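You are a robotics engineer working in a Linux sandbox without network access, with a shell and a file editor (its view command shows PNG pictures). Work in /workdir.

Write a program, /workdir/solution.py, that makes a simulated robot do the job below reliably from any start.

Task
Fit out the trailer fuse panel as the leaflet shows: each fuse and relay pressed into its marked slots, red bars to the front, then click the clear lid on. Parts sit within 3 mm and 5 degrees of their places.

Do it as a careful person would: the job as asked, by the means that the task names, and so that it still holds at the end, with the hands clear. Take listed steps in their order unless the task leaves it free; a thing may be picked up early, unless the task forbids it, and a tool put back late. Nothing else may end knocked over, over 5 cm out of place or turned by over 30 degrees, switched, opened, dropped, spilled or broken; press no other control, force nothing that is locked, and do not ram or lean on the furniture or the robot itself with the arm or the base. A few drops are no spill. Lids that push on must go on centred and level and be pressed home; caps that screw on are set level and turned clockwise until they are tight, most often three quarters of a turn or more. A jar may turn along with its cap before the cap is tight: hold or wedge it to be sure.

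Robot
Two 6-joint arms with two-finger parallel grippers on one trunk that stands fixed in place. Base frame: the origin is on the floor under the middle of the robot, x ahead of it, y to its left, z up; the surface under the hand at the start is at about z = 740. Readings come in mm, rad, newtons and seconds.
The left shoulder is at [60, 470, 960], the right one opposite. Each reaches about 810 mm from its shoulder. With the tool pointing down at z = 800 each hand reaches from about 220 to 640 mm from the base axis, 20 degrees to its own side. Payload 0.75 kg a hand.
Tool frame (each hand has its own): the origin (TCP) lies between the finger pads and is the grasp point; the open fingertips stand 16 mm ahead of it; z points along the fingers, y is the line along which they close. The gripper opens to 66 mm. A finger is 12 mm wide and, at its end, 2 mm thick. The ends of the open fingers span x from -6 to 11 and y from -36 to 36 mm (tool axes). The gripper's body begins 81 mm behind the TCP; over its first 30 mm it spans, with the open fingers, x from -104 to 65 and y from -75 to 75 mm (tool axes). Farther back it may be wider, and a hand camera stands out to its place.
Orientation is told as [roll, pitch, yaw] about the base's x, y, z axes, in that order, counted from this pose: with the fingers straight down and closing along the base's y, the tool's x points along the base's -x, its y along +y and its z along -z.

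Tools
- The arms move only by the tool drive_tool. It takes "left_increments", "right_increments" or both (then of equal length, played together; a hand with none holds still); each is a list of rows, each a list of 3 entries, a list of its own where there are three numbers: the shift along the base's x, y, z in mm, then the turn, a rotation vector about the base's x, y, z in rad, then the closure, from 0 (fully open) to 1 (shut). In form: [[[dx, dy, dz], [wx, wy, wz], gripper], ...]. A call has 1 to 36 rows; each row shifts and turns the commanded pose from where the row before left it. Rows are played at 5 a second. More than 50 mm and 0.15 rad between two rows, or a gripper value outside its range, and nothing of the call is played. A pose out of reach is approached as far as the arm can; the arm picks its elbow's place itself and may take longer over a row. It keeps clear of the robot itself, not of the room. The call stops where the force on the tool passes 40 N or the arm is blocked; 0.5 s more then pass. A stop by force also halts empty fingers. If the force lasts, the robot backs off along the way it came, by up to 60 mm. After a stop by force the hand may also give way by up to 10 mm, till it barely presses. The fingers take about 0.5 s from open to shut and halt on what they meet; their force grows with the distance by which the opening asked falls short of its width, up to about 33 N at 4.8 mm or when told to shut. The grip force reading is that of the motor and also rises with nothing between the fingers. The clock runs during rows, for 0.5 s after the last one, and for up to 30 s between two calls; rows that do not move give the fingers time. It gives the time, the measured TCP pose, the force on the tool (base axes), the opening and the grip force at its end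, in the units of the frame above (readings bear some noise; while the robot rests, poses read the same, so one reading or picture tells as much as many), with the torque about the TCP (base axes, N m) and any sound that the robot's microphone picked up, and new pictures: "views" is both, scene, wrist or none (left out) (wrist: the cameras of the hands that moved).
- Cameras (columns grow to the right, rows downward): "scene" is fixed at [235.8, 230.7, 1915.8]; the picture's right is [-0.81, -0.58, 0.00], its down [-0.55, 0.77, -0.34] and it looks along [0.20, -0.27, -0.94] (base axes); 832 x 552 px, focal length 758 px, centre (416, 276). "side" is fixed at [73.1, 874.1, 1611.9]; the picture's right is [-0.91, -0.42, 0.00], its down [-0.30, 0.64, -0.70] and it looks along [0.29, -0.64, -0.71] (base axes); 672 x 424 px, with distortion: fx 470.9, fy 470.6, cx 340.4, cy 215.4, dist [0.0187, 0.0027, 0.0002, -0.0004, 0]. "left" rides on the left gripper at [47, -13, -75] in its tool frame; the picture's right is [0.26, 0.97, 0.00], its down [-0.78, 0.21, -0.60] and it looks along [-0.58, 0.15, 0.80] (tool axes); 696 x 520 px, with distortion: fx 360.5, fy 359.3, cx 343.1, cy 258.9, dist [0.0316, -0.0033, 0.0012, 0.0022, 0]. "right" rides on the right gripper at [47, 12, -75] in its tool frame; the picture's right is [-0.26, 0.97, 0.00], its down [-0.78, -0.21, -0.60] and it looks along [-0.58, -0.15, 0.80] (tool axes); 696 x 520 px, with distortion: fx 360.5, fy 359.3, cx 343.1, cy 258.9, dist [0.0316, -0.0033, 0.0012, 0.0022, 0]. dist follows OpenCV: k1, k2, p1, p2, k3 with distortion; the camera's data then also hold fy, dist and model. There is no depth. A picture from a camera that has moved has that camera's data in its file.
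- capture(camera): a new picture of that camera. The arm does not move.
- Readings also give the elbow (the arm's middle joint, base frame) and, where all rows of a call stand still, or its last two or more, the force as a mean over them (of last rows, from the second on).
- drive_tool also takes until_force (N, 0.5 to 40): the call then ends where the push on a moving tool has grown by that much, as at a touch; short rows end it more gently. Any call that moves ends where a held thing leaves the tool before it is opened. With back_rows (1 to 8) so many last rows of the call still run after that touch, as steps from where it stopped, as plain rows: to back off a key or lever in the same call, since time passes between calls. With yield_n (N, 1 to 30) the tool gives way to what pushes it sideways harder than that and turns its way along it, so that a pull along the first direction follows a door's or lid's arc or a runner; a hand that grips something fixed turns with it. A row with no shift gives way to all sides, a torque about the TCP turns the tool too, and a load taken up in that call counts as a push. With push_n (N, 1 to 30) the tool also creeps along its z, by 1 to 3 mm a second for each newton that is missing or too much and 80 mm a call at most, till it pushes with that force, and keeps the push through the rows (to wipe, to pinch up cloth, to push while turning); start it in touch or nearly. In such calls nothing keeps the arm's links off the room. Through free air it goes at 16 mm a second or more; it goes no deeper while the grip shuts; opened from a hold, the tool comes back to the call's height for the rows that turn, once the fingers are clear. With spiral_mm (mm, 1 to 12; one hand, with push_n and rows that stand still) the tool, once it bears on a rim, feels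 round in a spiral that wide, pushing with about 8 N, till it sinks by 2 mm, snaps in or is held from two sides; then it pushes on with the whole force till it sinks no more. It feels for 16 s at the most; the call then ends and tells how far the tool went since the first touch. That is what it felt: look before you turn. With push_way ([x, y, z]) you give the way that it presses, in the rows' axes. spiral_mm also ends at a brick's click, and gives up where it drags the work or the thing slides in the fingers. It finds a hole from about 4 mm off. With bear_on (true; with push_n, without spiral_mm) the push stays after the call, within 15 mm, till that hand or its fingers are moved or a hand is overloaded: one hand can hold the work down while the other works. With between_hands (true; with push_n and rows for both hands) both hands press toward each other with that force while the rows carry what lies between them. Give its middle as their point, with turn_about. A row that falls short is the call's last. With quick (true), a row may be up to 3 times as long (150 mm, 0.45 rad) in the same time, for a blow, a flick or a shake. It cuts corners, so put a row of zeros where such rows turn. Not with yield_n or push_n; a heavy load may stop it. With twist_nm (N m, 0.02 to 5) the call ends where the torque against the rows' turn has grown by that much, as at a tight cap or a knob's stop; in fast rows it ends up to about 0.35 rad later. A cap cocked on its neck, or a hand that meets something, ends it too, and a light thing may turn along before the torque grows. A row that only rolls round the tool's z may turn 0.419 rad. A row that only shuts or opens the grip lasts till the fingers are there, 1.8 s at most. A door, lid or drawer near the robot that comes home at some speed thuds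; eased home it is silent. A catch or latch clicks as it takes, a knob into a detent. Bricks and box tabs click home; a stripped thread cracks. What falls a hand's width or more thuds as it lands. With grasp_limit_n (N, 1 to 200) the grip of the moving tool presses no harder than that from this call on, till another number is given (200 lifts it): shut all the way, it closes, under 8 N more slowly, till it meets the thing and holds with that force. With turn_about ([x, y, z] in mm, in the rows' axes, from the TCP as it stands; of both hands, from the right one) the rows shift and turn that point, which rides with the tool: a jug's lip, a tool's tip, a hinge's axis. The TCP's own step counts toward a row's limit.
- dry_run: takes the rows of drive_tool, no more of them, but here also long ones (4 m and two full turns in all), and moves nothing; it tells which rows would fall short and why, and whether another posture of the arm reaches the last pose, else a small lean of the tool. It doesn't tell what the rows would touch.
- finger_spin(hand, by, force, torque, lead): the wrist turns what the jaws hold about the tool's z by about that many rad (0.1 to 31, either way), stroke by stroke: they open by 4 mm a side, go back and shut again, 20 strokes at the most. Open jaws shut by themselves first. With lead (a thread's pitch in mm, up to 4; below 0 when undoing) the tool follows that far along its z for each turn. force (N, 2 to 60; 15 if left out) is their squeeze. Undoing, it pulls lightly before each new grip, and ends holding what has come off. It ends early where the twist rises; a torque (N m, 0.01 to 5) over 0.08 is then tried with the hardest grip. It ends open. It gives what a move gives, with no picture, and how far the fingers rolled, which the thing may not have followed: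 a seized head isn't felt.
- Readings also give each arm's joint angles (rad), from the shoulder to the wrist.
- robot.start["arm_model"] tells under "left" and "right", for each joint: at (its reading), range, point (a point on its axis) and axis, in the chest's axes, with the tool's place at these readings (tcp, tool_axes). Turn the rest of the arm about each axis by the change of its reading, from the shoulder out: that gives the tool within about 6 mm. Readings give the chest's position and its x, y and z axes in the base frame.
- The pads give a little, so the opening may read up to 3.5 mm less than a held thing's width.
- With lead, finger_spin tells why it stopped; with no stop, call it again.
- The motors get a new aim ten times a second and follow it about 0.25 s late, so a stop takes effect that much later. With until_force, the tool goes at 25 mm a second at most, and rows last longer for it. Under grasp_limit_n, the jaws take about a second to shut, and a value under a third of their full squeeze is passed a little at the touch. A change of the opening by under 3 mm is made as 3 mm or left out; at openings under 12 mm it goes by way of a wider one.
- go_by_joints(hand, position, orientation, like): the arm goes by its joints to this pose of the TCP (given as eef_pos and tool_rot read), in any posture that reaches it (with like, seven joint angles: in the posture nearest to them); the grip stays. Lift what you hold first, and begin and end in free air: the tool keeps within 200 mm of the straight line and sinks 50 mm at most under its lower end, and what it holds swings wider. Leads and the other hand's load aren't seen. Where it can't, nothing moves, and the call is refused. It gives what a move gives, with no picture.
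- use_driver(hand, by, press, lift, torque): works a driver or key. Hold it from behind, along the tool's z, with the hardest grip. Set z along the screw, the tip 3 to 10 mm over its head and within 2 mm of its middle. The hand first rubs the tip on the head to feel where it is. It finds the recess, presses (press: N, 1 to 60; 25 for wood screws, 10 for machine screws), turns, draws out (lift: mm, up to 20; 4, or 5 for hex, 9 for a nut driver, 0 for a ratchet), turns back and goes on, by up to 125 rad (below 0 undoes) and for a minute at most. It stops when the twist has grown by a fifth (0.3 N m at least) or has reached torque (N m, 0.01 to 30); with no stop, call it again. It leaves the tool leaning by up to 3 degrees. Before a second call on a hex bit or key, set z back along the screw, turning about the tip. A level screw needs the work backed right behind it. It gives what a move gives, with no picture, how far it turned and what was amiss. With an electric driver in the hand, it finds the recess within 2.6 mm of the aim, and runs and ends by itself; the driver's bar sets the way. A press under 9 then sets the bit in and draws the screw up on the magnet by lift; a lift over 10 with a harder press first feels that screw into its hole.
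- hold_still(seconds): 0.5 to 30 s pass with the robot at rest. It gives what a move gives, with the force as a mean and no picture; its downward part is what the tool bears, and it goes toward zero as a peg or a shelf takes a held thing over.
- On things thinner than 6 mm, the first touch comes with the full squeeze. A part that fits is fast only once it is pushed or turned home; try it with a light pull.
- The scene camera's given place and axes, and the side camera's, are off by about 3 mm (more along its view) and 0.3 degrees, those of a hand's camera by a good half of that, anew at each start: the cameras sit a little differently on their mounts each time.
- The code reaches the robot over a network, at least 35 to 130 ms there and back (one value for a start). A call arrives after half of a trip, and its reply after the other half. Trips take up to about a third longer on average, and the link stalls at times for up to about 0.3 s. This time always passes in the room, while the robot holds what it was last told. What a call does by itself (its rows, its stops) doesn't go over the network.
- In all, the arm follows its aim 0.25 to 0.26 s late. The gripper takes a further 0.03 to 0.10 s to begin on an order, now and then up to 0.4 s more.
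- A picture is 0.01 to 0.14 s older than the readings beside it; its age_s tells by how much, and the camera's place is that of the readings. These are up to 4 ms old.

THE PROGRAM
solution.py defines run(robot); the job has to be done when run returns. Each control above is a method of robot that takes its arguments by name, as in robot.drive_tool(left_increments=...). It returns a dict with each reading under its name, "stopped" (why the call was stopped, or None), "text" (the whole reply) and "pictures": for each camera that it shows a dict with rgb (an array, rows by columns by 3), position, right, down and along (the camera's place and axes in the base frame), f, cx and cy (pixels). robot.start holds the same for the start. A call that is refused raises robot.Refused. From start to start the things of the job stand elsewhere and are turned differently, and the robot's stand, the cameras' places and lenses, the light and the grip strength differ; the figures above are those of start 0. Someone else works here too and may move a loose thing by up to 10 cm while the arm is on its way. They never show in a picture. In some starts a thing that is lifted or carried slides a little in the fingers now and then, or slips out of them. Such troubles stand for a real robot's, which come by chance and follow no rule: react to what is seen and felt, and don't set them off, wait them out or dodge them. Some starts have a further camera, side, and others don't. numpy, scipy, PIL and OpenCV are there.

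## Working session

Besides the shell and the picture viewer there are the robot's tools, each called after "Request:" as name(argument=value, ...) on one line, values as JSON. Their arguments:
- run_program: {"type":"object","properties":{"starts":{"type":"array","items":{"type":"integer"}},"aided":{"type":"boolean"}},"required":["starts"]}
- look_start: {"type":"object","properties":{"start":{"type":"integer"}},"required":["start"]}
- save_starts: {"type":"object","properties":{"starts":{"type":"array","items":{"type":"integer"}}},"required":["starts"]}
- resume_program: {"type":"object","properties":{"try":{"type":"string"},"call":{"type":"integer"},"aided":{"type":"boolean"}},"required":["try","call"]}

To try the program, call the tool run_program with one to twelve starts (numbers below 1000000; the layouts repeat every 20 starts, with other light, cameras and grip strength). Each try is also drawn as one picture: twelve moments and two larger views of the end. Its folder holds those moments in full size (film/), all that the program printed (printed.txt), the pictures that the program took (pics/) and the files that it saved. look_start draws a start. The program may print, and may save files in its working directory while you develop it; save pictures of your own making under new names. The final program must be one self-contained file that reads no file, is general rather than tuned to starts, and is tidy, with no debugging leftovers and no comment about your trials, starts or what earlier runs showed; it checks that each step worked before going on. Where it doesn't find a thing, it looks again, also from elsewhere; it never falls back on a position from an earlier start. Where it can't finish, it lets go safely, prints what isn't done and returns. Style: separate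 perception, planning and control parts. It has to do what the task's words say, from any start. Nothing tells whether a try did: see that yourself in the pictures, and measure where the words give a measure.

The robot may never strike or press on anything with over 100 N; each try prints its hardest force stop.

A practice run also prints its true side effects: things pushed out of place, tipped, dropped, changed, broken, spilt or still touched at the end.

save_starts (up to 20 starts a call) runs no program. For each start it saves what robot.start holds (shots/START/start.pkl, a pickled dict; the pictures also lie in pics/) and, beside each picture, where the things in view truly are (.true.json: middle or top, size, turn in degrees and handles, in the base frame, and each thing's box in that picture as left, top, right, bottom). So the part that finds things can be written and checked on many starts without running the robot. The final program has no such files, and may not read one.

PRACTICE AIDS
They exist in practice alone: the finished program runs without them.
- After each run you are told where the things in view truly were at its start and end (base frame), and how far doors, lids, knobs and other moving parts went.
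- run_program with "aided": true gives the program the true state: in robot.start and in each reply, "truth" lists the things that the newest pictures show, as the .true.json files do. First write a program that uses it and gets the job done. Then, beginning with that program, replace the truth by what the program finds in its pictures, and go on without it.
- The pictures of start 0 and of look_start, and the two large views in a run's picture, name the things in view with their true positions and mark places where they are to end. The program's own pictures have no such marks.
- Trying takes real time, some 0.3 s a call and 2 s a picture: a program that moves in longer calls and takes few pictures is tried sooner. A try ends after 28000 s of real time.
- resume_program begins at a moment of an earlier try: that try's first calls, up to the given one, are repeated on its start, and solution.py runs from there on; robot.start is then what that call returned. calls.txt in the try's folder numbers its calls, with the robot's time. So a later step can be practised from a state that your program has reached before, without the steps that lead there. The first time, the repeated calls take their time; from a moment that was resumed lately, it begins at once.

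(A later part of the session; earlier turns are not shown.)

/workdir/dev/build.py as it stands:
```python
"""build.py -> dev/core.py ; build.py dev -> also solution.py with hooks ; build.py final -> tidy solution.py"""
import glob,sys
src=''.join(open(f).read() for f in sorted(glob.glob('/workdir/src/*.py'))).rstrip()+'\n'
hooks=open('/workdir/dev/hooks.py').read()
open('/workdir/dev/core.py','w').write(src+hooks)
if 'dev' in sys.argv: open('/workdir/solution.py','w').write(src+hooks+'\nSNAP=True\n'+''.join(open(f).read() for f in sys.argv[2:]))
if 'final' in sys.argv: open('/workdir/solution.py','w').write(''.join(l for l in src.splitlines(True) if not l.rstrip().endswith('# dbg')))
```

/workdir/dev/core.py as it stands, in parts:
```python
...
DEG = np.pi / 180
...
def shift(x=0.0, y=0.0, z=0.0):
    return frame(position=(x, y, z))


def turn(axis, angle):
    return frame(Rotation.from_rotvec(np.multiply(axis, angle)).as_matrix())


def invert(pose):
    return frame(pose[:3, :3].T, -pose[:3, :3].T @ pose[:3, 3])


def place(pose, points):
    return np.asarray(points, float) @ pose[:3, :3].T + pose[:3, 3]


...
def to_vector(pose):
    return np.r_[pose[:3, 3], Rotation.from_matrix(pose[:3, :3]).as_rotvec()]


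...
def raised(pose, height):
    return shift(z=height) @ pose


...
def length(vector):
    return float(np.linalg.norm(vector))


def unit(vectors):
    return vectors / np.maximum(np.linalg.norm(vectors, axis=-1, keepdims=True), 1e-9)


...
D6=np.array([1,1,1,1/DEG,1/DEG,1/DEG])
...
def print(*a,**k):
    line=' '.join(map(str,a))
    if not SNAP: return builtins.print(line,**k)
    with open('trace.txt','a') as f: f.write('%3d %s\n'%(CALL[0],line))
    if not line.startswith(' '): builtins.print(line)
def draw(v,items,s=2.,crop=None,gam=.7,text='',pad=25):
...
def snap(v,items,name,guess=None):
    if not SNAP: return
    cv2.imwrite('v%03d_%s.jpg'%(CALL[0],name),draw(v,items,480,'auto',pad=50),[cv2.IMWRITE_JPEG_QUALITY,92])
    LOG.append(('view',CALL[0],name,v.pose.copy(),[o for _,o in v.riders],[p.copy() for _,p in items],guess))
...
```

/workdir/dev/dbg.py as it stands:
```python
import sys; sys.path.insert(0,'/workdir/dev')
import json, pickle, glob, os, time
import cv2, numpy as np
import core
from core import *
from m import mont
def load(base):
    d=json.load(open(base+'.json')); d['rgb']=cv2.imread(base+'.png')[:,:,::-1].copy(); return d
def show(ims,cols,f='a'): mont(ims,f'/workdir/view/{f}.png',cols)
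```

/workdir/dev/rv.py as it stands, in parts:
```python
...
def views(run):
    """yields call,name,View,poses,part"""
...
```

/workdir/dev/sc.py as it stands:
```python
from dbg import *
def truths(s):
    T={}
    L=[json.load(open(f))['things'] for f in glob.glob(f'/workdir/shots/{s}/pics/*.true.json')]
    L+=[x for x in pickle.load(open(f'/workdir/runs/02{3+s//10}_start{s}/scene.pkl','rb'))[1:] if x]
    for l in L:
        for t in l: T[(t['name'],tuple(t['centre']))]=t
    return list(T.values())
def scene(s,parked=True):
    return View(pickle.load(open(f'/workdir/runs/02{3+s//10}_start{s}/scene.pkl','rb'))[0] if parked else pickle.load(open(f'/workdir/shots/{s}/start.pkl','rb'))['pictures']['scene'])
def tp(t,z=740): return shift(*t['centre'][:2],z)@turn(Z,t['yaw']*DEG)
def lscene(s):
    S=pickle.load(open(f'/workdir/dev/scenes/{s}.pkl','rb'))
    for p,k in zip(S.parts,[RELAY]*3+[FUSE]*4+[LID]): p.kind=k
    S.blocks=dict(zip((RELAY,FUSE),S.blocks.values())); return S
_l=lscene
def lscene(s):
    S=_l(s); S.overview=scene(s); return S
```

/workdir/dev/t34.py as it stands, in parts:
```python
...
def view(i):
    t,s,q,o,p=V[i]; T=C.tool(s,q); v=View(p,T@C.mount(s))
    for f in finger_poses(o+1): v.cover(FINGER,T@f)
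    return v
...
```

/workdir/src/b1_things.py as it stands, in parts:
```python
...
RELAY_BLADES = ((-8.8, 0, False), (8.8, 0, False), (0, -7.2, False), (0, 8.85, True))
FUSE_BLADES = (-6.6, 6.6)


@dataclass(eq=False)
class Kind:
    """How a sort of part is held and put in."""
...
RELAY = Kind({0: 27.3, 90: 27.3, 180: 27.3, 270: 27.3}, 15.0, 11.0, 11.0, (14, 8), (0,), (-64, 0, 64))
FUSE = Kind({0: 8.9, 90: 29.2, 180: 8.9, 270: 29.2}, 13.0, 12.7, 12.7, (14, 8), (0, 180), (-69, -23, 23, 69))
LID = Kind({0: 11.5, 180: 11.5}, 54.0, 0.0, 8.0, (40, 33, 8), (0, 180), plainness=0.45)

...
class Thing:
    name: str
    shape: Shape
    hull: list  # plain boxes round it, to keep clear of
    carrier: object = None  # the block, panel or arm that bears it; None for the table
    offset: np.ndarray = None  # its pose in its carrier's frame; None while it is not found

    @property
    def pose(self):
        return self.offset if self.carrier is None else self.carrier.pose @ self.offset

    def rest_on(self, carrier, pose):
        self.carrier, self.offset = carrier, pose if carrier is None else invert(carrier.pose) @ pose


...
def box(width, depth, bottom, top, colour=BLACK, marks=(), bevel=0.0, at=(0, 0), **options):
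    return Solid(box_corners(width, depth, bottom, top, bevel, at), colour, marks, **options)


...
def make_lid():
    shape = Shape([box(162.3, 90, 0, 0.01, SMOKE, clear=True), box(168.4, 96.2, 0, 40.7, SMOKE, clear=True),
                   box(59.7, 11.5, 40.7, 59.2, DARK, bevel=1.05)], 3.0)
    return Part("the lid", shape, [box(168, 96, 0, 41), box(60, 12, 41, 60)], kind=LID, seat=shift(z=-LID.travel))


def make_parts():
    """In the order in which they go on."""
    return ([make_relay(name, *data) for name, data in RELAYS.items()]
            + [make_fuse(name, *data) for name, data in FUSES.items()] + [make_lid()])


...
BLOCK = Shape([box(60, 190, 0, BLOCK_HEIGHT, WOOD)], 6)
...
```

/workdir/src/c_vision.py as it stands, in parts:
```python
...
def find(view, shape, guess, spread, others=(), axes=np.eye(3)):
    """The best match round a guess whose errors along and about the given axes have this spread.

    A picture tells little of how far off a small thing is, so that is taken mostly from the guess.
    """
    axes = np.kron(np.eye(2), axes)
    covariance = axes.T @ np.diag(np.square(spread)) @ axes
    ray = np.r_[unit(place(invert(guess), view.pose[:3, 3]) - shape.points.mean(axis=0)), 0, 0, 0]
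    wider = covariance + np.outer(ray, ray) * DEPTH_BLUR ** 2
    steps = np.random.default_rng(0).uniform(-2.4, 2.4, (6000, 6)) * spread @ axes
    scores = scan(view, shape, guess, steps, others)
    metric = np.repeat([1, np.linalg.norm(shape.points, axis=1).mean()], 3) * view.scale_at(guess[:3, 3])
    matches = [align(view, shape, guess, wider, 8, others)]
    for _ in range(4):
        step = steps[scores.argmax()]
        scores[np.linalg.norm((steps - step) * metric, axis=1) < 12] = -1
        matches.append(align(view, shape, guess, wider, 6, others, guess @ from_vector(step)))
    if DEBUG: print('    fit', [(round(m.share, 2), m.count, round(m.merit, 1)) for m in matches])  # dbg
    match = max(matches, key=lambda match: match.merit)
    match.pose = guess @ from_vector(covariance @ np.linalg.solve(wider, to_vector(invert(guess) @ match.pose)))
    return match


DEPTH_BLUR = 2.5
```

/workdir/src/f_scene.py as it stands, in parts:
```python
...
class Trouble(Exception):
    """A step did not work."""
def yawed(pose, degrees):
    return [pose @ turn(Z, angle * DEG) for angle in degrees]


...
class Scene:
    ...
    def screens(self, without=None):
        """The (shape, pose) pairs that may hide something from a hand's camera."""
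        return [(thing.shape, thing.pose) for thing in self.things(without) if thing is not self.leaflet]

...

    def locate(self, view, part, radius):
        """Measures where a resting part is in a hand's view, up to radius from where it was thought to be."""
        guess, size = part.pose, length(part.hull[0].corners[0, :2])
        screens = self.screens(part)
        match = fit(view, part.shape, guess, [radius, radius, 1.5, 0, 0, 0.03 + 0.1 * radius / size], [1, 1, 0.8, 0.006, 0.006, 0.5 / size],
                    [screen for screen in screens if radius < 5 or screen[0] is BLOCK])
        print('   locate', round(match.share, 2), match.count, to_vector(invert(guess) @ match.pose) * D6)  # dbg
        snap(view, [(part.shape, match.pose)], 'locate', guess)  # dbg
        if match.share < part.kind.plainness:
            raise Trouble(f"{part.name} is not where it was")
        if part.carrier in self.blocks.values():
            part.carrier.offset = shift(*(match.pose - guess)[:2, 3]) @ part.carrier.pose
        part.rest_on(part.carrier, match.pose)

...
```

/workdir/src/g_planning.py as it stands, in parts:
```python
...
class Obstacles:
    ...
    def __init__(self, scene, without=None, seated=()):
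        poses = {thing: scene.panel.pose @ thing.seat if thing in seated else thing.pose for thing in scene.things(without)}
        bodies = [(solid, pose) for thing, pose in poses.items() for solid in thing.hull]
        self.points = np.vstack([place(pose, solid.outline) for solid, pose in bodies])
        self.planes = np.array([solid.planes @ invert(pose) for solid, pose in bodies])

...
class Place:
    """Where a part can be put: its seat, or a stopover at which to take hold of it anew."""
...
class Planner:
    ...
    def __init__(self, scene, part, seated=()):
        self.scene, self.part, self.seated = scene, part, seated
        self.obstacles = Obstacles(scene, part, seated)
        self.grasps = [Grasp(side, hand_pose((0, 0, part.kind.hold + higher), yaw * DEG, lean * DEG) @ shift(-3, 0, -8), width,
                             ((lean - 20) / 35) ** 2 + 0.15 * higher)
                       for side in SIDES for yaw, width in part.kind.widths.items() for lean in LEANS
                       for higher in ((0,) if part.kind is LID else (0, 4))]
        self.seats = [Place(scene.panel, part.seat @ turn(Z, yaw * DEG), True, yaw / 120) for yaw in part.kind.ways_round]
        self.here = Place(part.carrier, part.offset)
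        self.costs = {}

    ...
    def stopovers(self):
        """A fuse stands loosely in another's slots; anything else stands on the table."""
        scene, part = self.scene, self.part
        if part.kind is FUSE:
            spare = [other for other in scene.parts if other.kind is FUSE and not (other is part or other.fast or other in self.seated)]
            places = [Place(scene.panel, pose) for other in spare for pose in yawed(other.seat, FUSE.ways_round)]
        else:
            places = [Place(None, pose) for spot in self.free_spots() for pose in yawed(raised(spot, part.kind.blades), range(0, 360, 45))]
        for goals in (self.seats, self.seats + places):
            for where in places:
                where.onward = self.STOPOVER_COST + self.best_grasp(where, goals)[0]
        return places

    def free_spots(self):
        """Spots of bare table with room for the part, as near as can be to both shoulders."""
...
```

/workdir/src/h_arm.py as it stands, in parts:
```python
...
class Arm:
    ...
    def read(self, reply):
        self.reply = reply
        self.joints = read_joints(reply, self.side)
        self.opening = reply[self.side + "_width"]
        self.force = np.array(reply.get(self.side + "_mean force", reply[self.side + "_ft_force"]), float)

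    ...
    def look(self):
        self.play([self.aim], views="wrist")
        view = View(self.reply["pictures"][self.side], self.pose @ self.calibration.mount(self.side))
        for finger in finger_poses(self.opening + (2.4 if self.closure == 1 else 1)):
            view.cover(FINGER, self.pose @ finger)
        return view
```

```bash
cd /workdir && awk '$1>=88 && $1<=145' runs/028_start0/trace.txt | cut -c1-110 | grep -v follow; echo; tail -12 runs/028_start11/trace.txt | cut -c1-130;  echo; awk '$1>=322' runs/028_start9/trace.txt | cut -c1-110 | head -12
```

```text
 88   == the TURN relay right [ -0.   -0.1  23.5 -15.7 -15.7 -89. ]
 93    locate 0.78 174 [ 1.1 -0.9 -0.7 -0.1 -0.4  0.7]
 95    locate 0.84 159 [-0.5 -0.3 -0.5  0.2 -0.1 -0.4]
 95    reach [-0.5 -0.3  0.3  0.1 -0.2  0.1] [1.  1.  1.4]
 96    shut 26.8 [1.3 1.7 3.6]
 98    hold 0.81 162 [ 1.1 -0.2  0.1  0.1  0.1 -0.1]
 98    place False [ 356.6 -142.   751.    -0.    -0.  -135. ]
102    hold 0.86 172 [ 0.1  0.2  0.2  0.1 -0.1  0. ]
102    hover [ 1.9 -3.3 -2.6  0.4 -1.5 -0.5]
104    hold 0.87 175 [ 0.  -0.  -0.  -0.  -0.1  0. ]
104    hover [-0.2  0.6 -0.3  0.3 -0.1  0.3]
106    lower [ 0.8  1.2  0.8  0.1 -0.4 -0.2] [-0.5  0.   0. ]
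107    lower [ 0.4  0.9  1.8 -0.  -0.2 -0.1] [ 0.5 -0.7  3. ]
108    lower [ 0.3  0.8  1.9 -0.1 -0.3 -0.1] [-1.6 -1.7  7.1]
111    locate 0.83 190 [ 0.9 -1.6  2.8  0.4 -0.3  0.4]
111    left at [-0.5 -0.2 -2.1 -0.3 -0.2  0.3]
113   == the TURN relay left [ -0.   -3.5  22.8  35.2 -35.2  84.9]
118    locate 0.95 226 [-2.8 -0.   2.2 -0.3  0.2 -0.2]
119    reach [ 3.7 -3.2  6.  -0.8 -0.4  0.1] [-2.1  4.7  3.2]
120    reach [ 1.5  0.5 -1.5 -0.  -0.2  0.1] [-1.3  3.   2.6]
121    reach [-2.2  1.  -5.3  0.4  0.5  0.3] [-0.9  3.8  5.1]
122    reach [-1.   1.4 -3.8  0.2  0.   0.1] [-1.3  4.3  6.3]
123    reach [-0.2  1.5 -3.   0.3  0.4 -0. ] [-1.8  3.7  6.9]
124    reach [ 0.1  0.7 -2.1  0.1  0.4  0. ] [-1.8  4.3  9. ]
124 Trying again, since the fingers don't get round the TURN relay.
127   == the TURN relay left [ -0.   -3.5  26.8  35.2 -35.2  84.9]
132    locate 0.93 220 [ 0.  -0.   0.2 -0.1  0.2  0.1]
133    reach [ 4.7 -0.8  2.  -0.4 -0.1  0.6] [-0.4  3.7  3.2]
134    reach [-1.7  1.1 -6.9  0.7  0.  -0.1] [-1.8  5.3  8.2]
135    reach [-2.2  2.7 -6.9  0.8  0.5 -0.2] [-1.   3.6  9.7]
136    reach [-1.9  3.1 -6.7  0.8  0.3  0.3] [-0.9  2.1  9.6]
137    reach [ 2.  -3.6 10.1 -1.4 -0.   0.1] [-1.6  4.   6.2]
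138    reach [ 1.7 -5.1  8.8 -1.  -0.8 -0.3] [-2.  6.  4.]
138 Trying again, since the fingers don't get round the TURN relay.
141   == the TURN relay left [ -0.   -3.5  22.8  35.2 -35.2  84.9]

226    follow the relay block 0.75 0.75 [0. 0. 0. 0. 0. 0.]
226    follow the fuse block 0.86 0.86 [-4.9 -6.4 -0.   0.   0.   0. ]
226   == the lid right [ -1.6   0.   62.4  15.7  -0.  179.3]
231    locate 0.86 345 [-0.8 -3.9  0.2  0.1  0.1 -1.8]
233    locate 0.79 257 [-0.1 -0.5  0.4 -0.2  0.1  0.1]
233    reach [ 0.8  1.   1.4  0.2  0.1 -0.3] [-0.4  0.4  1.2]
234    shut 11.3 [0.  0.2 2.4]
236    !! drive_tool stopped in row 1 (right hand): the held thing left the tool; the commanded pose is now the measured one ['sto
236 Trying again, since the right arm was stopped: stopped in row 1 (right hand): the held thing left the tool; the commanded pose
241 Stopped, since the right arm was stopped: stopped in row 1 (right hand): the held thing left the tool; the commanded pose is n
241 Not fitted: the lid.
241    cpu 68 s

325    locate 0.77 311 [ 1.2 -0.6 -0.   0.2 -0.  -0.1]
326    reach [-1.6 -2.  -0.4  0.   0.2 -0.4] [ 0.3 -1.3  1.2]
327    reach [-1.9 -1.1  1.8  0.1  0.1 -0.3] [ 0.6 -1.   1.8]
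329    locate 0.78 252 [-0.1 -0.7  0.1 -0.1 -0.1 -0. ]
329    reach [ 0.6  0.5  0.4 -0.4  0.  -0.1] [ 0.5 -0.2  2. ]
330    shut 11.2 [ 0.7 -0.5  3.6]
332    hold 0.62 178 [-4.1 -0.4 -9.5  0.2 -0.9  0. ]
332    place True [ 0.  0. -8.  0.  0.  0.]
335    hold 0.58 167 [-0.3  0.4 -0.   0.3 -0.4 -0.2]
335    panel (0.87, 59, array([-0.2,  0.3, -0.1,  0.1,  0. ,  0. ]))
335    hover [ 0.1  1.1 -2.1  0.6 -1.3  0.7]
337    hold 0.55 157 [-2.7 -0.  -0.6 -0.2 -0.8 -0.2]
```

```bash
cd /workdir && ls runs/028_start0/film | tr '\n' ' '; cd dev; cat > t54.py <<'E'
from rv import *
ims=[]
for c,name,mk,poses,part in views('/workdir/runs/028_start0'):
    if c in (111,118,132,146) and name=='locate': ims.append(draw(mk(),[(part.shape,poses[0])],.9,text=str(c)))
show(ims,2)
E
python3 t54.py; cd ..; python3 - <<'E'
import cv2,glob
f=sorted(glob.glob('/workdir/runs/028_start0/film/*'))
a=cv2.imread('/workdir/view/a.png')
ims=[cv2.resize(cv2.imread(x),(626,415)) for x in f[8:10]]
import numpy as np
cv2.imwrite('/workdir/view/a.png',np.vstack([a,np.hstack(ims)]))
E
```

```text
00_0s.png 01_41s.png 02_67s.png 03_95s.png 04_120s.png 05_147s.png 06_184s.png 07_224s.png 08_272s.png 09_347s.png 10_393s.png 11_418s.png 
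```

View /workdir/view/a.png

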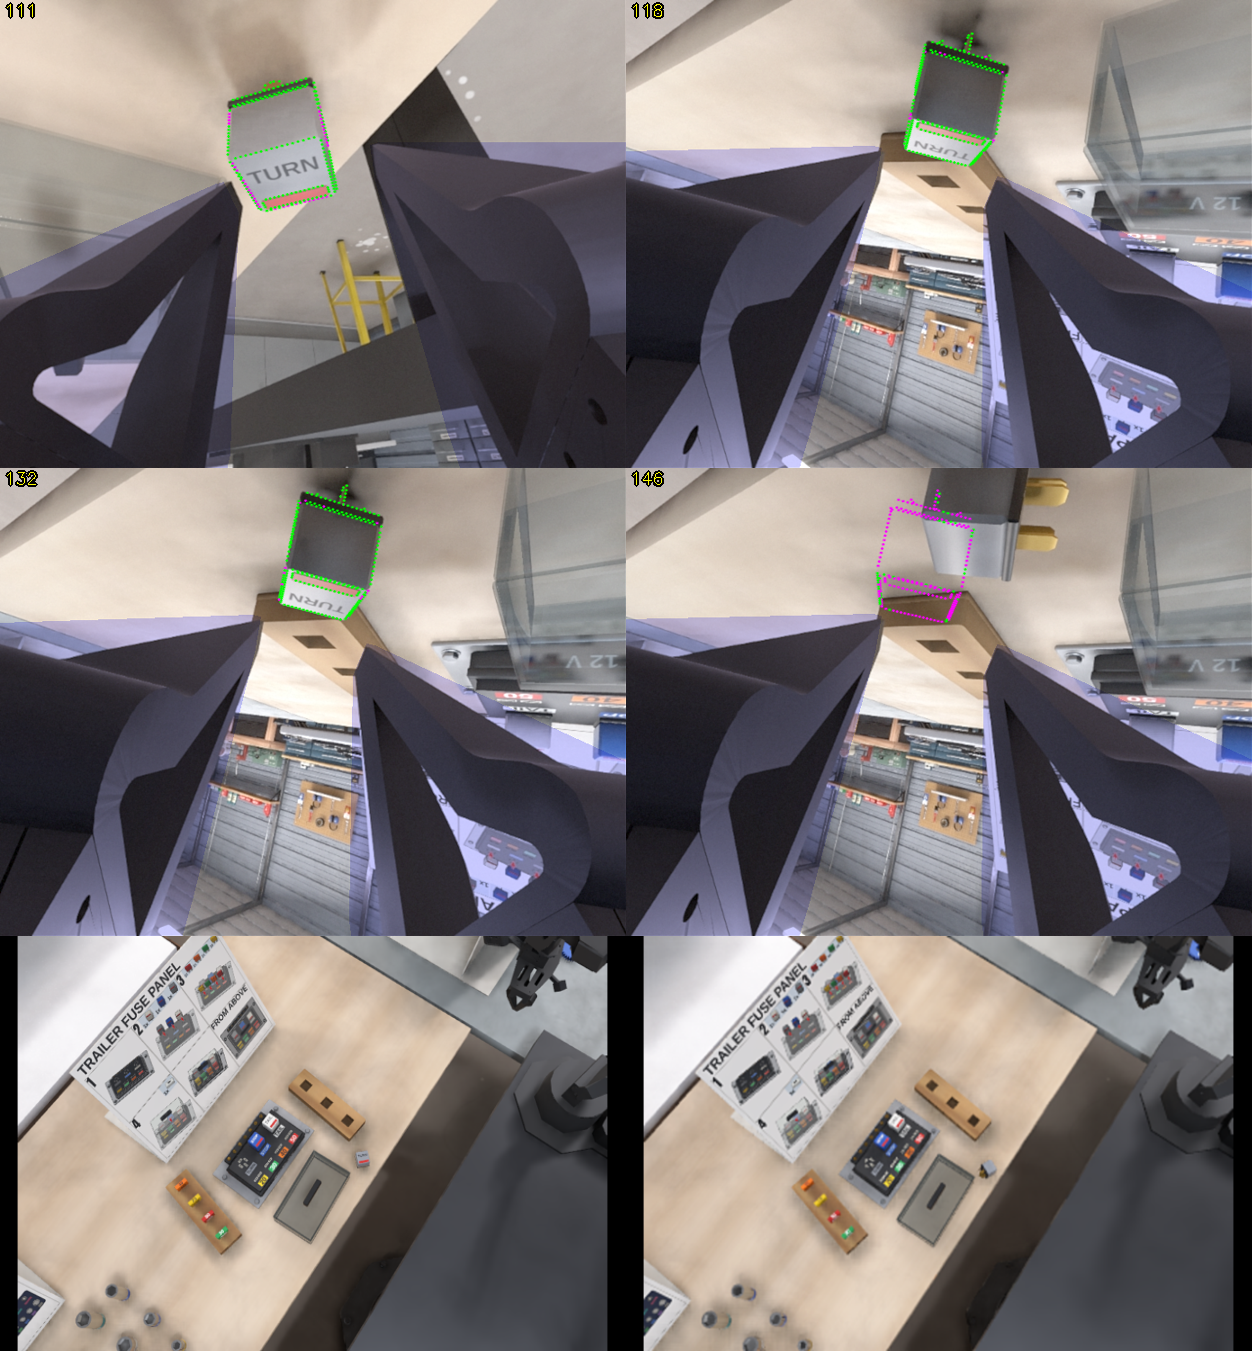

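```bash
cd /workdir && cat > dev/x1.py <<'E'
def run(robot):
    def T(r): return [(t['centre'],t.get('tilt'),t['foot_top_z']) for t in r['truth'] if t['name']=='maxi fuse' and t['centre'][2]>770]
    r=robot.drive_tool(left_increments=[[[0,0,0],[0,0,0],1]],views='wrist'); print('held',T(r))
    r=robot.drive_tool(left_increments=[[[0,0,0],[0,0,0],.7]]*5,views='wrist'); print('open',T(r),r['text'][:60].replace('\n',' '))
    r=robot.drive_tool(left_increments=[[[0,0,0],[0,0,0],1]]*5,views='wrist'); print('shut',T(r))
    for k in range(8):
        r=robot.drive_tool(left_increments=[[[0,0,4],[0,0,0],1]]*2,views='wrist'); print('pull',T(r),r['left_ft_force'],[l for l in r['text'].split('\n') if 'heard' in l],r['stopped'])
        if r['left_ft_force'][2]<-25: break
E
python3 dev/build.py dev dev/x1.py
```

```text
(no output)
```

Request:
resume_program(try="runs/028_start2", call=147, aided=true)

```text
start 2: the program ran to its end; ended at 365 s after 11 calls; force stops 1, the hardest at 40 N; side effects: fp fuse50 is still touched; picture: runs/029_start2/film.png
truly, at the start (base frame, mm): plug-in relay middle [326.0, -279.0, 767.0], turned -18.0 degrees; plug-in relay middle [387.0, -299.0, 767.0], turned -108.0 degrees; plug-in relay middle [265.0, -260.0, 767.0], turned 162.0 degrees; maxi fuse middle [409.0, 164.0, 765.0], turned -83.0 degrees; maxi fuse middle [318.0, 153.0, 765.0], turned -83.0 degrees; maxi fuse middle [455.0, 170.0, 765.0], turned -83.0 degrees; maxi fuse middle [363.0, 159.0, 765.0], turned -83.0 degrees; clear panel lid middle [271.0, -74.0, 770.0], turned -93.0 degrees; wooden relay block middle [326.0, -279.0, 750.0], turned -108.0 degrees; wooden fuse block middle [386.0, 162.0, 750.0], turned -83.0 degrees; fuse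 panel leaflet middle [606.0, 24.0, 873.0], turned -91.0 degrees; banded short socket middle [310.0, 335.0, 759.0], turned -61.0 degrees; banded short socket middle [385.0, 330.0, 759.0], turned -77.0 degrees; banded deep socket middle [470.0, 330.0, 778.0], turned -109.0 degrees
truly, at the end (base frame, mm): plug-in relay middle [424.0, -28.0, 778.0], turned -90.0 degrees; plug-in relay middle [424.0, -80.0, 778.0], turned -90.0 degrees; plug-in relay middle [424.0, -132.0, 778.0], turned -90.0 degrees; maxi fuse middle [409.0, 165.0, 765.0], turned -83.0 degrees; maxi fuse middle [317.0, 154.0, 765.0], turned -83.0 degrees; maxi fuse middle [454.0, 170.0, 765.0], turned -83.0 degrees; maxi fuse middle [378.0, -136.0, 777.0], turned -90.0 degrees; clear panel lid middle [271.0, -74.0, 770.0], turned -93.0 degrees; wooden relay block middle [321.0, -281.0, 750.0], turned -108.0 degrees; fuse panel leaflet middle [606.0, 24.0, 873.0], turned -91.0 degrees; wooden fuse block middle [386.0, 162.0, 750.0], turned -83.0 degrees
held [([379.0, -136.0, 776.0], 4, [757.0, 794.0])]
open [([379.0, -136.0, 776.0], 4, [758.0, 794.0])] t: 354.2 left_eef_pos: [381.1, -130.3, 794.1] left_tool_rot:
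shut [([379.0, -136.0, 776.0], 4, [758.0, 794.0])]
pull [([379.0, -136.0, 776.0], 3, [758.0, 794.0])] [5.3, -9.6, -3.4] [] None
pull [([379.0, -136.0, 776.0], 3, [758.0, 793.0])] [8.3, -14.6, -6.8] [] None
pull [([379.0, -136.0, 776.0], 3, [758.0, 794.0])] [11.3, -21.0, -12.3] [] None
pull [([379.0, -136.0, 776.0], 5, [758.0, 794.0])] [14.6, -27.7, -18.4] [] None
pull [([378.0, -136.0, 777.0], 8, [758.0, 796.0])] [2.7, -5.7, -4.4] [] stopped in row 2 (left hand): the force on the tool passed its limit at 40 N (the readings are from after the stop); the commanded pose is now the measured one
pull [([379.0, -136.0, 777.0], 8, [758.0, 796.0])] [4.5, -8.1, -5.2] [] None
pull [([379.0, -136.0, 777.0], 7, [758.0, 796.0])] [7.9, -16.1, -12.3] [] None
pull [([378.0, -136.0, 777.0], 8, [758.0, 796.0])] [12.2, -23.9, -17.0] [] None
```

```bash
cd /workdir && cat > dev/x1.py <<'E'
def run(robot):
    def T(r): return [(t['centre'],t.get('tilt'),t['foot_top_z']) for t in r['truth'] if t['name']=='maxi fuse' and t['centre'][2]>770]
    def go(d,w,n=3,ta=None):
        kw={} if ta is None else dict(turn_about=ta)
        r=robot.drive_tool(left_increments=[[list(np.array(d)/n),list(np.array(w)*DEG/n),1]]*n+[[[0,0,0],[0,0,0],1]]*2,views='wrist',**kw)
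        print(d,w,T(r),r['left_mean force'],r['left_tool_rot'],[l for l in r['text'].split('\n') if 'heard' in l],r['stopped'])
    go([0,2,-14],[0,0,0])
    for w in (3,3,-6,-3,-3,6): go([0,0,0],[w,0,0],ta=[0,-5,-30])
E
python3 dev/build.py dev dev/x1.py
```

```text
(no output)
```

Request:
resume_program(try="runs/028_start2", call=147, aided=true)

```text
start 2: the program ran to its end; ended at 363 s after 7 calls; force stops 0; side effects: fp fuse50 is still touched; picture: runs/030_start2/film.png
truly, at the start (base frame, mm): plug-in relay middle [326.0, -279.0, 767.0], turned -18.0 degrees; plug-in relay middle [387.0, -299.0, 767.0], turned -108.0 degrees; plug-in relay middle [265.0, -260.0, 767.0], turned 162.0 degrees; maxi fuse middle [409.0, 164.0, 765.0], turned -83.0 degrees; maxi fuse middle [318.0, 153.0, 765.0], turned -83.0 degrees; maxi fuse middle [455.0, 170.0, 765.0], turned -83.0 degrees; maxi fuse middle [363.0, 159.0, 765.0], turned -83.0 degrees; clear panel lid middle [271.0, -74.0, 770.0], turned -93.0 degrees; wooden relay block middle [326.0, -279.0, 750.0], turned -108.0 degrees; wooden fuse block middle [386.0, 162.0, 750.0], turned -83.0 degrees; fuse panel leaflet middle [606.0, 24.0, 873.0], turned -91.0 degrees; banded short socket middle [310.0, 335.0, 759.0], turned -61.0 degrees; banded short socket middle [385.0, 330.0, 759.0], turned -77.0 degrees; banded deep socket middle [470.0, 330.0, 778.0], turned -109.0 degrees
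truly, at the end (base frame, mm): plug-in relay middle [424.0, -28.0, 778.0], turned -90.0 degrees; plug-in relay middle [424.0, -80.0, 778.0], turned -90.0 degrees; plug-in relay middle [424.0, -132.0, 778.0], turned -90.0 degrees; maxi fuse middle [409.0, 165.0, 765.0], turned -83.0 degrees; maxi fuse middle [317.0, 154.0, 765.0], turned -83.0 degrees; maxi fuse middle [454.0, 170.0, 765.0], turned -83.0 degrees; maxi fuse middle [379.0, -138.0, 775.0], turned -90.0 degrees; clear panel lid middle [271.0, -74.0, 770.0], turned -93.0 degrees; wooden relay block middle [321.0, -281.0, 750.0], turned -108.0 degrees; fuse panel leaflet middle [606.0, 24.0, 873.0], turned -91.0 degrees; wooden fuse block middle [386.0, 162.0, 750.0], turned -83.0 degrees
[0, 2, -14] [0, 0, 0] [([379.0, -136.0, 776.0], 4, [757.0, 794.0])] [-4.32, 10.74, 13.51] [0.021, -0.831, -1.567] [] None
[0, 0, 0] [3, 0, 0] [([379.0, -137.0, 775.0], 2, [757.0, 792.0])] [-5.15, 9.44, 11.92] [0.031, -0.782, -1.576] ['heard: snap'] None
[0, 0, 0] [3, 0, 0] [([379.0, -138.0, 775.0], 2, [757.0, 792.0])] [-5.66, 9.29, 11.62] [0.024, -0.737, -1.573] [] None
[0, 0, 0] [-6, 0, 0] [([379.0, -138.0, 775.0], 1, [757.0, 792.0])] [0.25, 1.9, 11.48] [0.019, -0.84, -1.571] [] None
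[0, 0, 0] [-3, 0, 0] [([379.0, -137.0, 775.0], 1, [757.0, 792.0])] [2.43, -1.33, 9.68] [0.029, -0.887, -1.571] [] None
[0, 0, 0] [-3, 0, 0] [([379.0, -137.0, 775.0], 3, [757.0, 793.0])] [2.02, -1.04, 9.68] [0.033, -0.944, -1.574] [] None
[0, 0, 0] [6, 0, 0] [([379.0, -138.0, 775.0], 4, [757.0, 793.0])] [-0.36, -1.99, 5.34] [0.04, -0.841, -1.579] [] None
```

```bash
cd /workdir && python3 - <<'E'
p='src/c_vision.py'; s=open(p).read()
s=s.replace("    wider = covariance + np.outer(ray, ray) * DEPTH_BLUR ** 2\n","    wider = covariance + np.outer(ray, ray) * (22 / np.ptp(shape.points, axis=0).min()) ** 2\n")
s=s.replace("\n\nDEPTH_BLUR = 2.5\n","\n\n")
s=s.replace("A picture tells little of how far off a small thing is,","A picture tells little of how far off a thin thing is,")
open(p,'w').write(s)

p='src/f_scene.py'; s=open(p).read()
i=s.index("    def locate(self, view, part, radius):")
s=s[:i]+'''    def locate(self, view, part, doubt):
        """Measures where a resting part is in a hand's view; doubt is how far off its known place may well be."""
        guess, size = part.pose, length(part.hull[0].corners[0, :2])
        spread = [doubt, doubt, 0.8 if part.carrier is not None else 1.5, 0.008, 0.008, 0.015 + 0.1 * doubt / size]
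        match = find(view, part.shape, guess, spread, [screen for screen in self.screens(part) if doubt < 3 or screen[0] is BLOCK])
        print('   locate', round(match.share, 2), match.count, to_vector(invert(guess) @ match.pose) * D6)  # dbg
        snap(view, [(part.shape, match.pose)], 'locate', guess)  # dbg
        if match.share < part.kind.plainness:
            raise Trouble(f"{part.name} is not where it was")
        if part.carrier in self.blocks.values():
            part.carrier.offset = shift(*(match.pose - guess)[:2, 3]) @ part.carrier.pose
        part.rest_on(part.carrier, match.pose)

    def measure_hold(self, view, part, as_taken):
        """Measures how a part sits in the hand, given its pose in the camera's frame when it was taken. Gives how far it has sunk.

        It can slide and turn only in the plane of the pads, and mostly slides up or down.
        """
        guess = view.pose @ as_taken
        across = unit(np.cross(part.carrier.pose[:3, 1], Z))
        axes = np.array([across, np.cross(Z, across), Z]) @ guess[:3, :3]
        for sideways, pitch in ((0.8, 0.02), (4, 0.1)):
            match = find(view, part.shape, guess, [sideways, 0.4, 6, 0.007, pitch, 0.007], self.screens(part), axes)
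            print('   hold', round(match.share, 2), match.count, to_vector(invert(guess) @ match.pose) * D6)  # dbg
            snap(view, [(part.shape, match.pose)], 'hold', guess)  # dbg
            if match.share >= part.kind.plainness:
                part.rest_on(part.carrier, match.pose)
                return guess[2, 3] - match.pose[2, 3]
        raise Trouble(f"{part.name} has moved in the fingers")


'''
open(p,'w').write(s)

p='src/b1_things.py'; s=open(p).read()
s=s.replace("LID = Kind({0: 11.5, 180: 11.5}, 54.0,","LID = Kind({0: 11.5, 180: 11.5}, 53.0,")
open(p,'w').write(s)

p='src/h_arm.py'; s=open(p).read()
s=s.replace("(2.4 if self.closure == 1 else 1)","(3.6 if self.closure == 1 else 1)")
open(p,'w').write(s)

p='src/g_planning.py'; s=open(p).read()
s=s.replace('''    offset: np.ndarray
    final: bool = False
''','''    offset: np.ndarray
    slotted: bool = False
    final: bool = False
''')
s=s.replace("part.seat @ turn(Z, yaw * DEG), True, yaw / 120)","part.seat @ turn(Z, yaw * DEG), True, True, yaw / 120)")
s=s.replace('''"""A fuse stands loosely in another's slots; anything else stands on the table."""''','''"""A fuse stands loosely in another's slots, a relay on its blades, and the lid on the table."""''')
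s=s.replace('''        if part.kind is FUSE:
            spare = [other for other in scene.parts if other.kind is FUSE and not (other is part or other.fast or other in self.seated)]
            places = [Place(scene.panel, pose) for other in spare for pose in yawed(other.seat, FUSE.ways_round)]
        else:
            places = [Place(None, pose) for spot in self.free_spots() for pose in yawed(raised(spot, part.kind.blades), range(0, 360, 45))]
''','''        spare = [other.seat for other in scene.parts
                 if other.kind is FUSE and not (other is part or other.carrier is scene.panel or other in self.seated)]
        if part.kind is FUSE:
            places = [Place(scene.panel, pose, True) for seat in spare for pose in yawed(seat, FUSE.ways_round)]
        else:
            spots = [(None, spot) for spot in self.free_spots()] + [(scene.panel, seat) for seat in spare if part.kind is RELAY]
            places = [Place(carrier, pose) for carrier, spot in spots for pose in yawed(raised(spot, part.kind.blades), range(0, 360, 30))]
''')
s=s.replace('''        bodies = [(solid, pose) for thing, pose in poses.items() for solid in thing.hull]
        self.points = np.vstack([place(pose, solid.outline) for solid, pose in bodies])
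''','''        bodies = [(solid, pose) for thing, pose in poses.items() for solid in thing.hull]
        self.points = np.vstack([place(pose, solid.outline) for solid, pose in bodies])
''')
open(p,'w').write(s)
p='src/b1_things.py'; s=open(p).read()
s=s.replace("[box(168, 96, 0, 41), box(60, 12, 41, 60)]","[box(178, 106, 0, 44), box(70, 22, 41, 62)]")
open(p,'w').write(s)
E
cat dev/t44.py; grep -n "hull" src/*.py | cut -c1-160
```

```text
from t44d import *
core.print=lambda *a,**k:None
def one(s):
    S=lscene(s); out='%2d '%s; t0=time.time()
    for kind in (RELAY,FUSE,LID):
      while True:
        rest=[p for p in S.parts if p.kind is kind and not p.fast]
        if not rest: break
        part=next_part(S,rest); out+=part.name.split()[1]+':' if part is not rest[0] else ''
        for hop in range(4):
            P=Planner(S,part); g=P.choose_grasp(); pl=g and P.choose_place(g)
            if pl is None: out+='FAIL'; break
            c=P.cost(g,P.here)+P.cost(g,pl)
            out+='%s(%.1f)%s'%(desc(g),c,'r' if pl.final and pl.onward else '' if pl.final else '>' if pl.carrier else '>[%d %d]'%tuple(pl.pose[:2,3]))
            part.carrier,part.offset=pl.carrier,pl.offset
            if pl.final: break
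        part.fast=True; out+=' '
    return out+' %.0fs'%(time.time()-t0)
with Pool(2) as p:
    for r in p.imap(one,eval(sys.argv[1])): print(r)
src/b1_things.py:40:    hull: list  # plain boxes round it, to keep clear of
src/b1_things.py:74:    hull = [box(28, 28, 0, 26), box(19, 20, -RELAY.blades, 0)]
src/b1_things.py:75:    return Part(f"the {name} relay", Shape(blades + body, 1.5), hull, kind=RELAY, seat=shift(x, RELAY_ROW))
src/b1_things.py:81:    hull = [box(29.2, 8.9, 0, 21.6), box(21.2, 1, -FUSE.blades, 0)]
src/b1_things.py:82:    return Part(f"the {name} A fuse", Shape(blades + body, 1.0), hull, kind=FUSE, seat=shift(x, FUSE_ROW))
src/f_scene.py:73:    kind, top = parts[0].kind, parts[0].hull[0].corners.max(axis=0)
src/f_scene.py:91:    stand_in = Shape([Solid(parts[0].hull[0].corners, colour)], 50)
src/f_scene.py:169:        guess, size = part.pose, length(part.hull[0].corners[0, :2])
src/g_planning.py:24:    """The table and the hulls of things, for telling how far a hand keeps from them."""
src/g_planning.py:28:        bodies = [(solid, pose) for thing, pose in poses.items() for solid in thing.hull]
src/g_planning.py:166:        room = length(self.part.hull[0].corners[0, :2]) + 20
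```

```bash
cd /workdir && python3 - <<'E'
p='src/g_planning.py'; s=open(p).read()
i=s.index("        spare = [other.seat"); j=s.index("        for goals in (self.seats")
s=s[:i]+'''        if part.kind is FUSE:
            spare = [other for other in scene.parts
                     if other.kind is FUSE and not (other is part or other.carrier is scene.panel or other in self.seated)]
            places = [Place(scene.panel, pose, True) for other in spare for pose in yawed(other.seat, FUSE.ways_round)]
        else:
            spots = [(None, spot) for spot in self.free_spots()]
            if part.kind is RELAY:
                spots += [(scene.panel, shift(*spot)) for spot in BARE_PANEL_SPOTS]
            places = [Place(carrier, pose) for carrier, spot in spots for pose in yawed(raised(spot, part.kind.blades), range(0, 360, 30))]
'''+s[j:]
open(p,'w').write(s)
p='src/b1_things.py'; s=open(p).read()
s=s.replace("FUSE_BLADES = (-6.6, 6.6)\n","FUSE_BLADES = (-6.6, 6.6)\nBARE_PANEL_SPOTS = ((-38, -15), (0, -15), (38, -15))\n")
open(p,'w').write(s)
E
cat >> dev/sc.py <<'E'
_l2=lscene
def lscene(s):
    S=_l2(s)
    for p,q in zip(S.parts,make_parts()): p.hull,p.shape,p.seat=q.hull,q.shape,q.seat
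    return S
E
sed -i "s/'>' if pl.carrier else/'>' if pl.slotted else/" dev/t44.py; python3 dev/build.py; cd dev; time python3 t44.py "range(20)"
```

```text
 0 R90/30(0.1) R90/40(1.6) R90/20(0.0)>[361 -150]L90/45(2.2) L0/45(1.3)>R180/40(0.6) L90/35h(0.4)>L0/45(1.3)>R180/35(0.9) 20:L90/30(0.6) L0/45(1.1) R180/40(0.2)  24s
 1 R90/20(0.0) R180/20(0.0) R90/20(0.1) R180/20(0.1) L0/40(1.0) R180/10(0.0) L0/20(0.3) R180/10(0.0)  2s
 2 R0/20(0.0) R0/10(0.0) R180/20(0.0) L0/40(1.5) L0/30(0.5) L0/20(0.6) L0/10(0.0) R180/10(0.0)  2s
 3 R90/10(0.0) R180/20(0.0) R180/30(0.0) L0/40(1.3) L0/20(0.7) L0/10(0.3) L0/10(0.0) R180/10(0.0)  2s
 4 R180/20(0.0) R90/35(0.4) R180/40(1.5) L90/30(0.4) L0/10(0.1) L0/10(0.2) L0/10(0.1) L0/20(0.1)  2s
 5 R0/10(0.0) R0/20(0.0) R270/10(0.0) R180/10(0.0) R180/20(0.1) R180/10(0.0) R180/10(0.0) R0/20(0.0)  2s
 6 R90/20(0.0) R180/30(0.1) R90/50h(1.8) L0/50h(1.3) L0/40(0.5) L0/30(0.5) L0/20(0.1) R180/20(0.0)  2s
 7 R90/20(0.0) R180/20(0.0) R90/30(0.0) L0/20(0.7) L0/10(0.1) L0/10(0.1) L0/10(0.0) R180/10(0.0)  2s
 8 R0/20(0.0) R270/20(0.0) R180/20(0.0) R180/30(0.5) R180/30(0.6) L0/30(0.4) L0/20(0.1) R180/10(0.0)  2s
 9 R90/20(0.0) R180/30(0.0) R180/40(1.5) L0/20(0.5) L0/10(0.0) L0/10(0.2) L180/10(0.0) L0/20(0.1)  2s
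10 R90/20(0.0) R180/20(0.0) R90/20(0.0) R180/40(1.3) L0/40(1.8) L0/30(0.5) L0/20(0.1) R180/10(0.0)  2s
11 R90/20(0.1) R0/20(0.0) R270/10(0.1) R180/20(0.3) L0/30(0.4) R180/10(0.0) L0/10(0.0) L0/30(0.1)  2s
12 R90/20(0.0) R180/20(0.0) R90/35(0.2) L0/40(0.8) L0/30(0.3) L0/20(0.6) L0/10(0.0) R180/20(0.1)  2s
13 R0/10(0.1) R0/20(0.0) R270/20(0.0) R180/30(0.4) L0/40(1.3)>R0/10(0.0) R180/20(0.2) L0/35(0.6) R180/0(0.0)  3s
14 R90/10(0.0) R180/20(0.0) R90/20(0.0) R180/30(0.3) R180/40(2.0) R180/20(0.1) R180/35(0.5) R180/20(0.0)  2s
15 R90/10(0.1) R180/20(0.2) R180/30(0.1) L0/40(1.7) L0/20(0.6) L0/10(0.3) L0/10(0.1) L0/20(0.1)  2s
16 R90/20(0.0) R180/20(0.0) R0/-30(1.9) L0/10(0.2) L0/10(0.0) L180/10(0.0) L180/10(0.0) R180/20(0.0)  2s
17 R90/20(0.0) R180/20(0.0) R90/30(0.1) L0/30(1.2)>R180/20(0.1) L0/30(0.8)>R180/20(0.1) L0/50h(2.0) L0/30(1.0) R180/20(0.1)  4s
18 R180/20(0.2) R180/30(0.3) R90/45(1.4) L0/20(0.3)>R180/30(0.4) L0/40(1.0) L0/30(0.8) L0/20(0.2) R180/20(0.1)  3s
19 R180/20(0.1) R180/30(0.2) R180/45h(2.0) L0/50h(1.8) L0/40(0.8) R180/35(0.8) L0/20(0.3) R180/20(0.1)  2s
real	0m35.481s
user	1m7.539s
sys	0m0.352s
```

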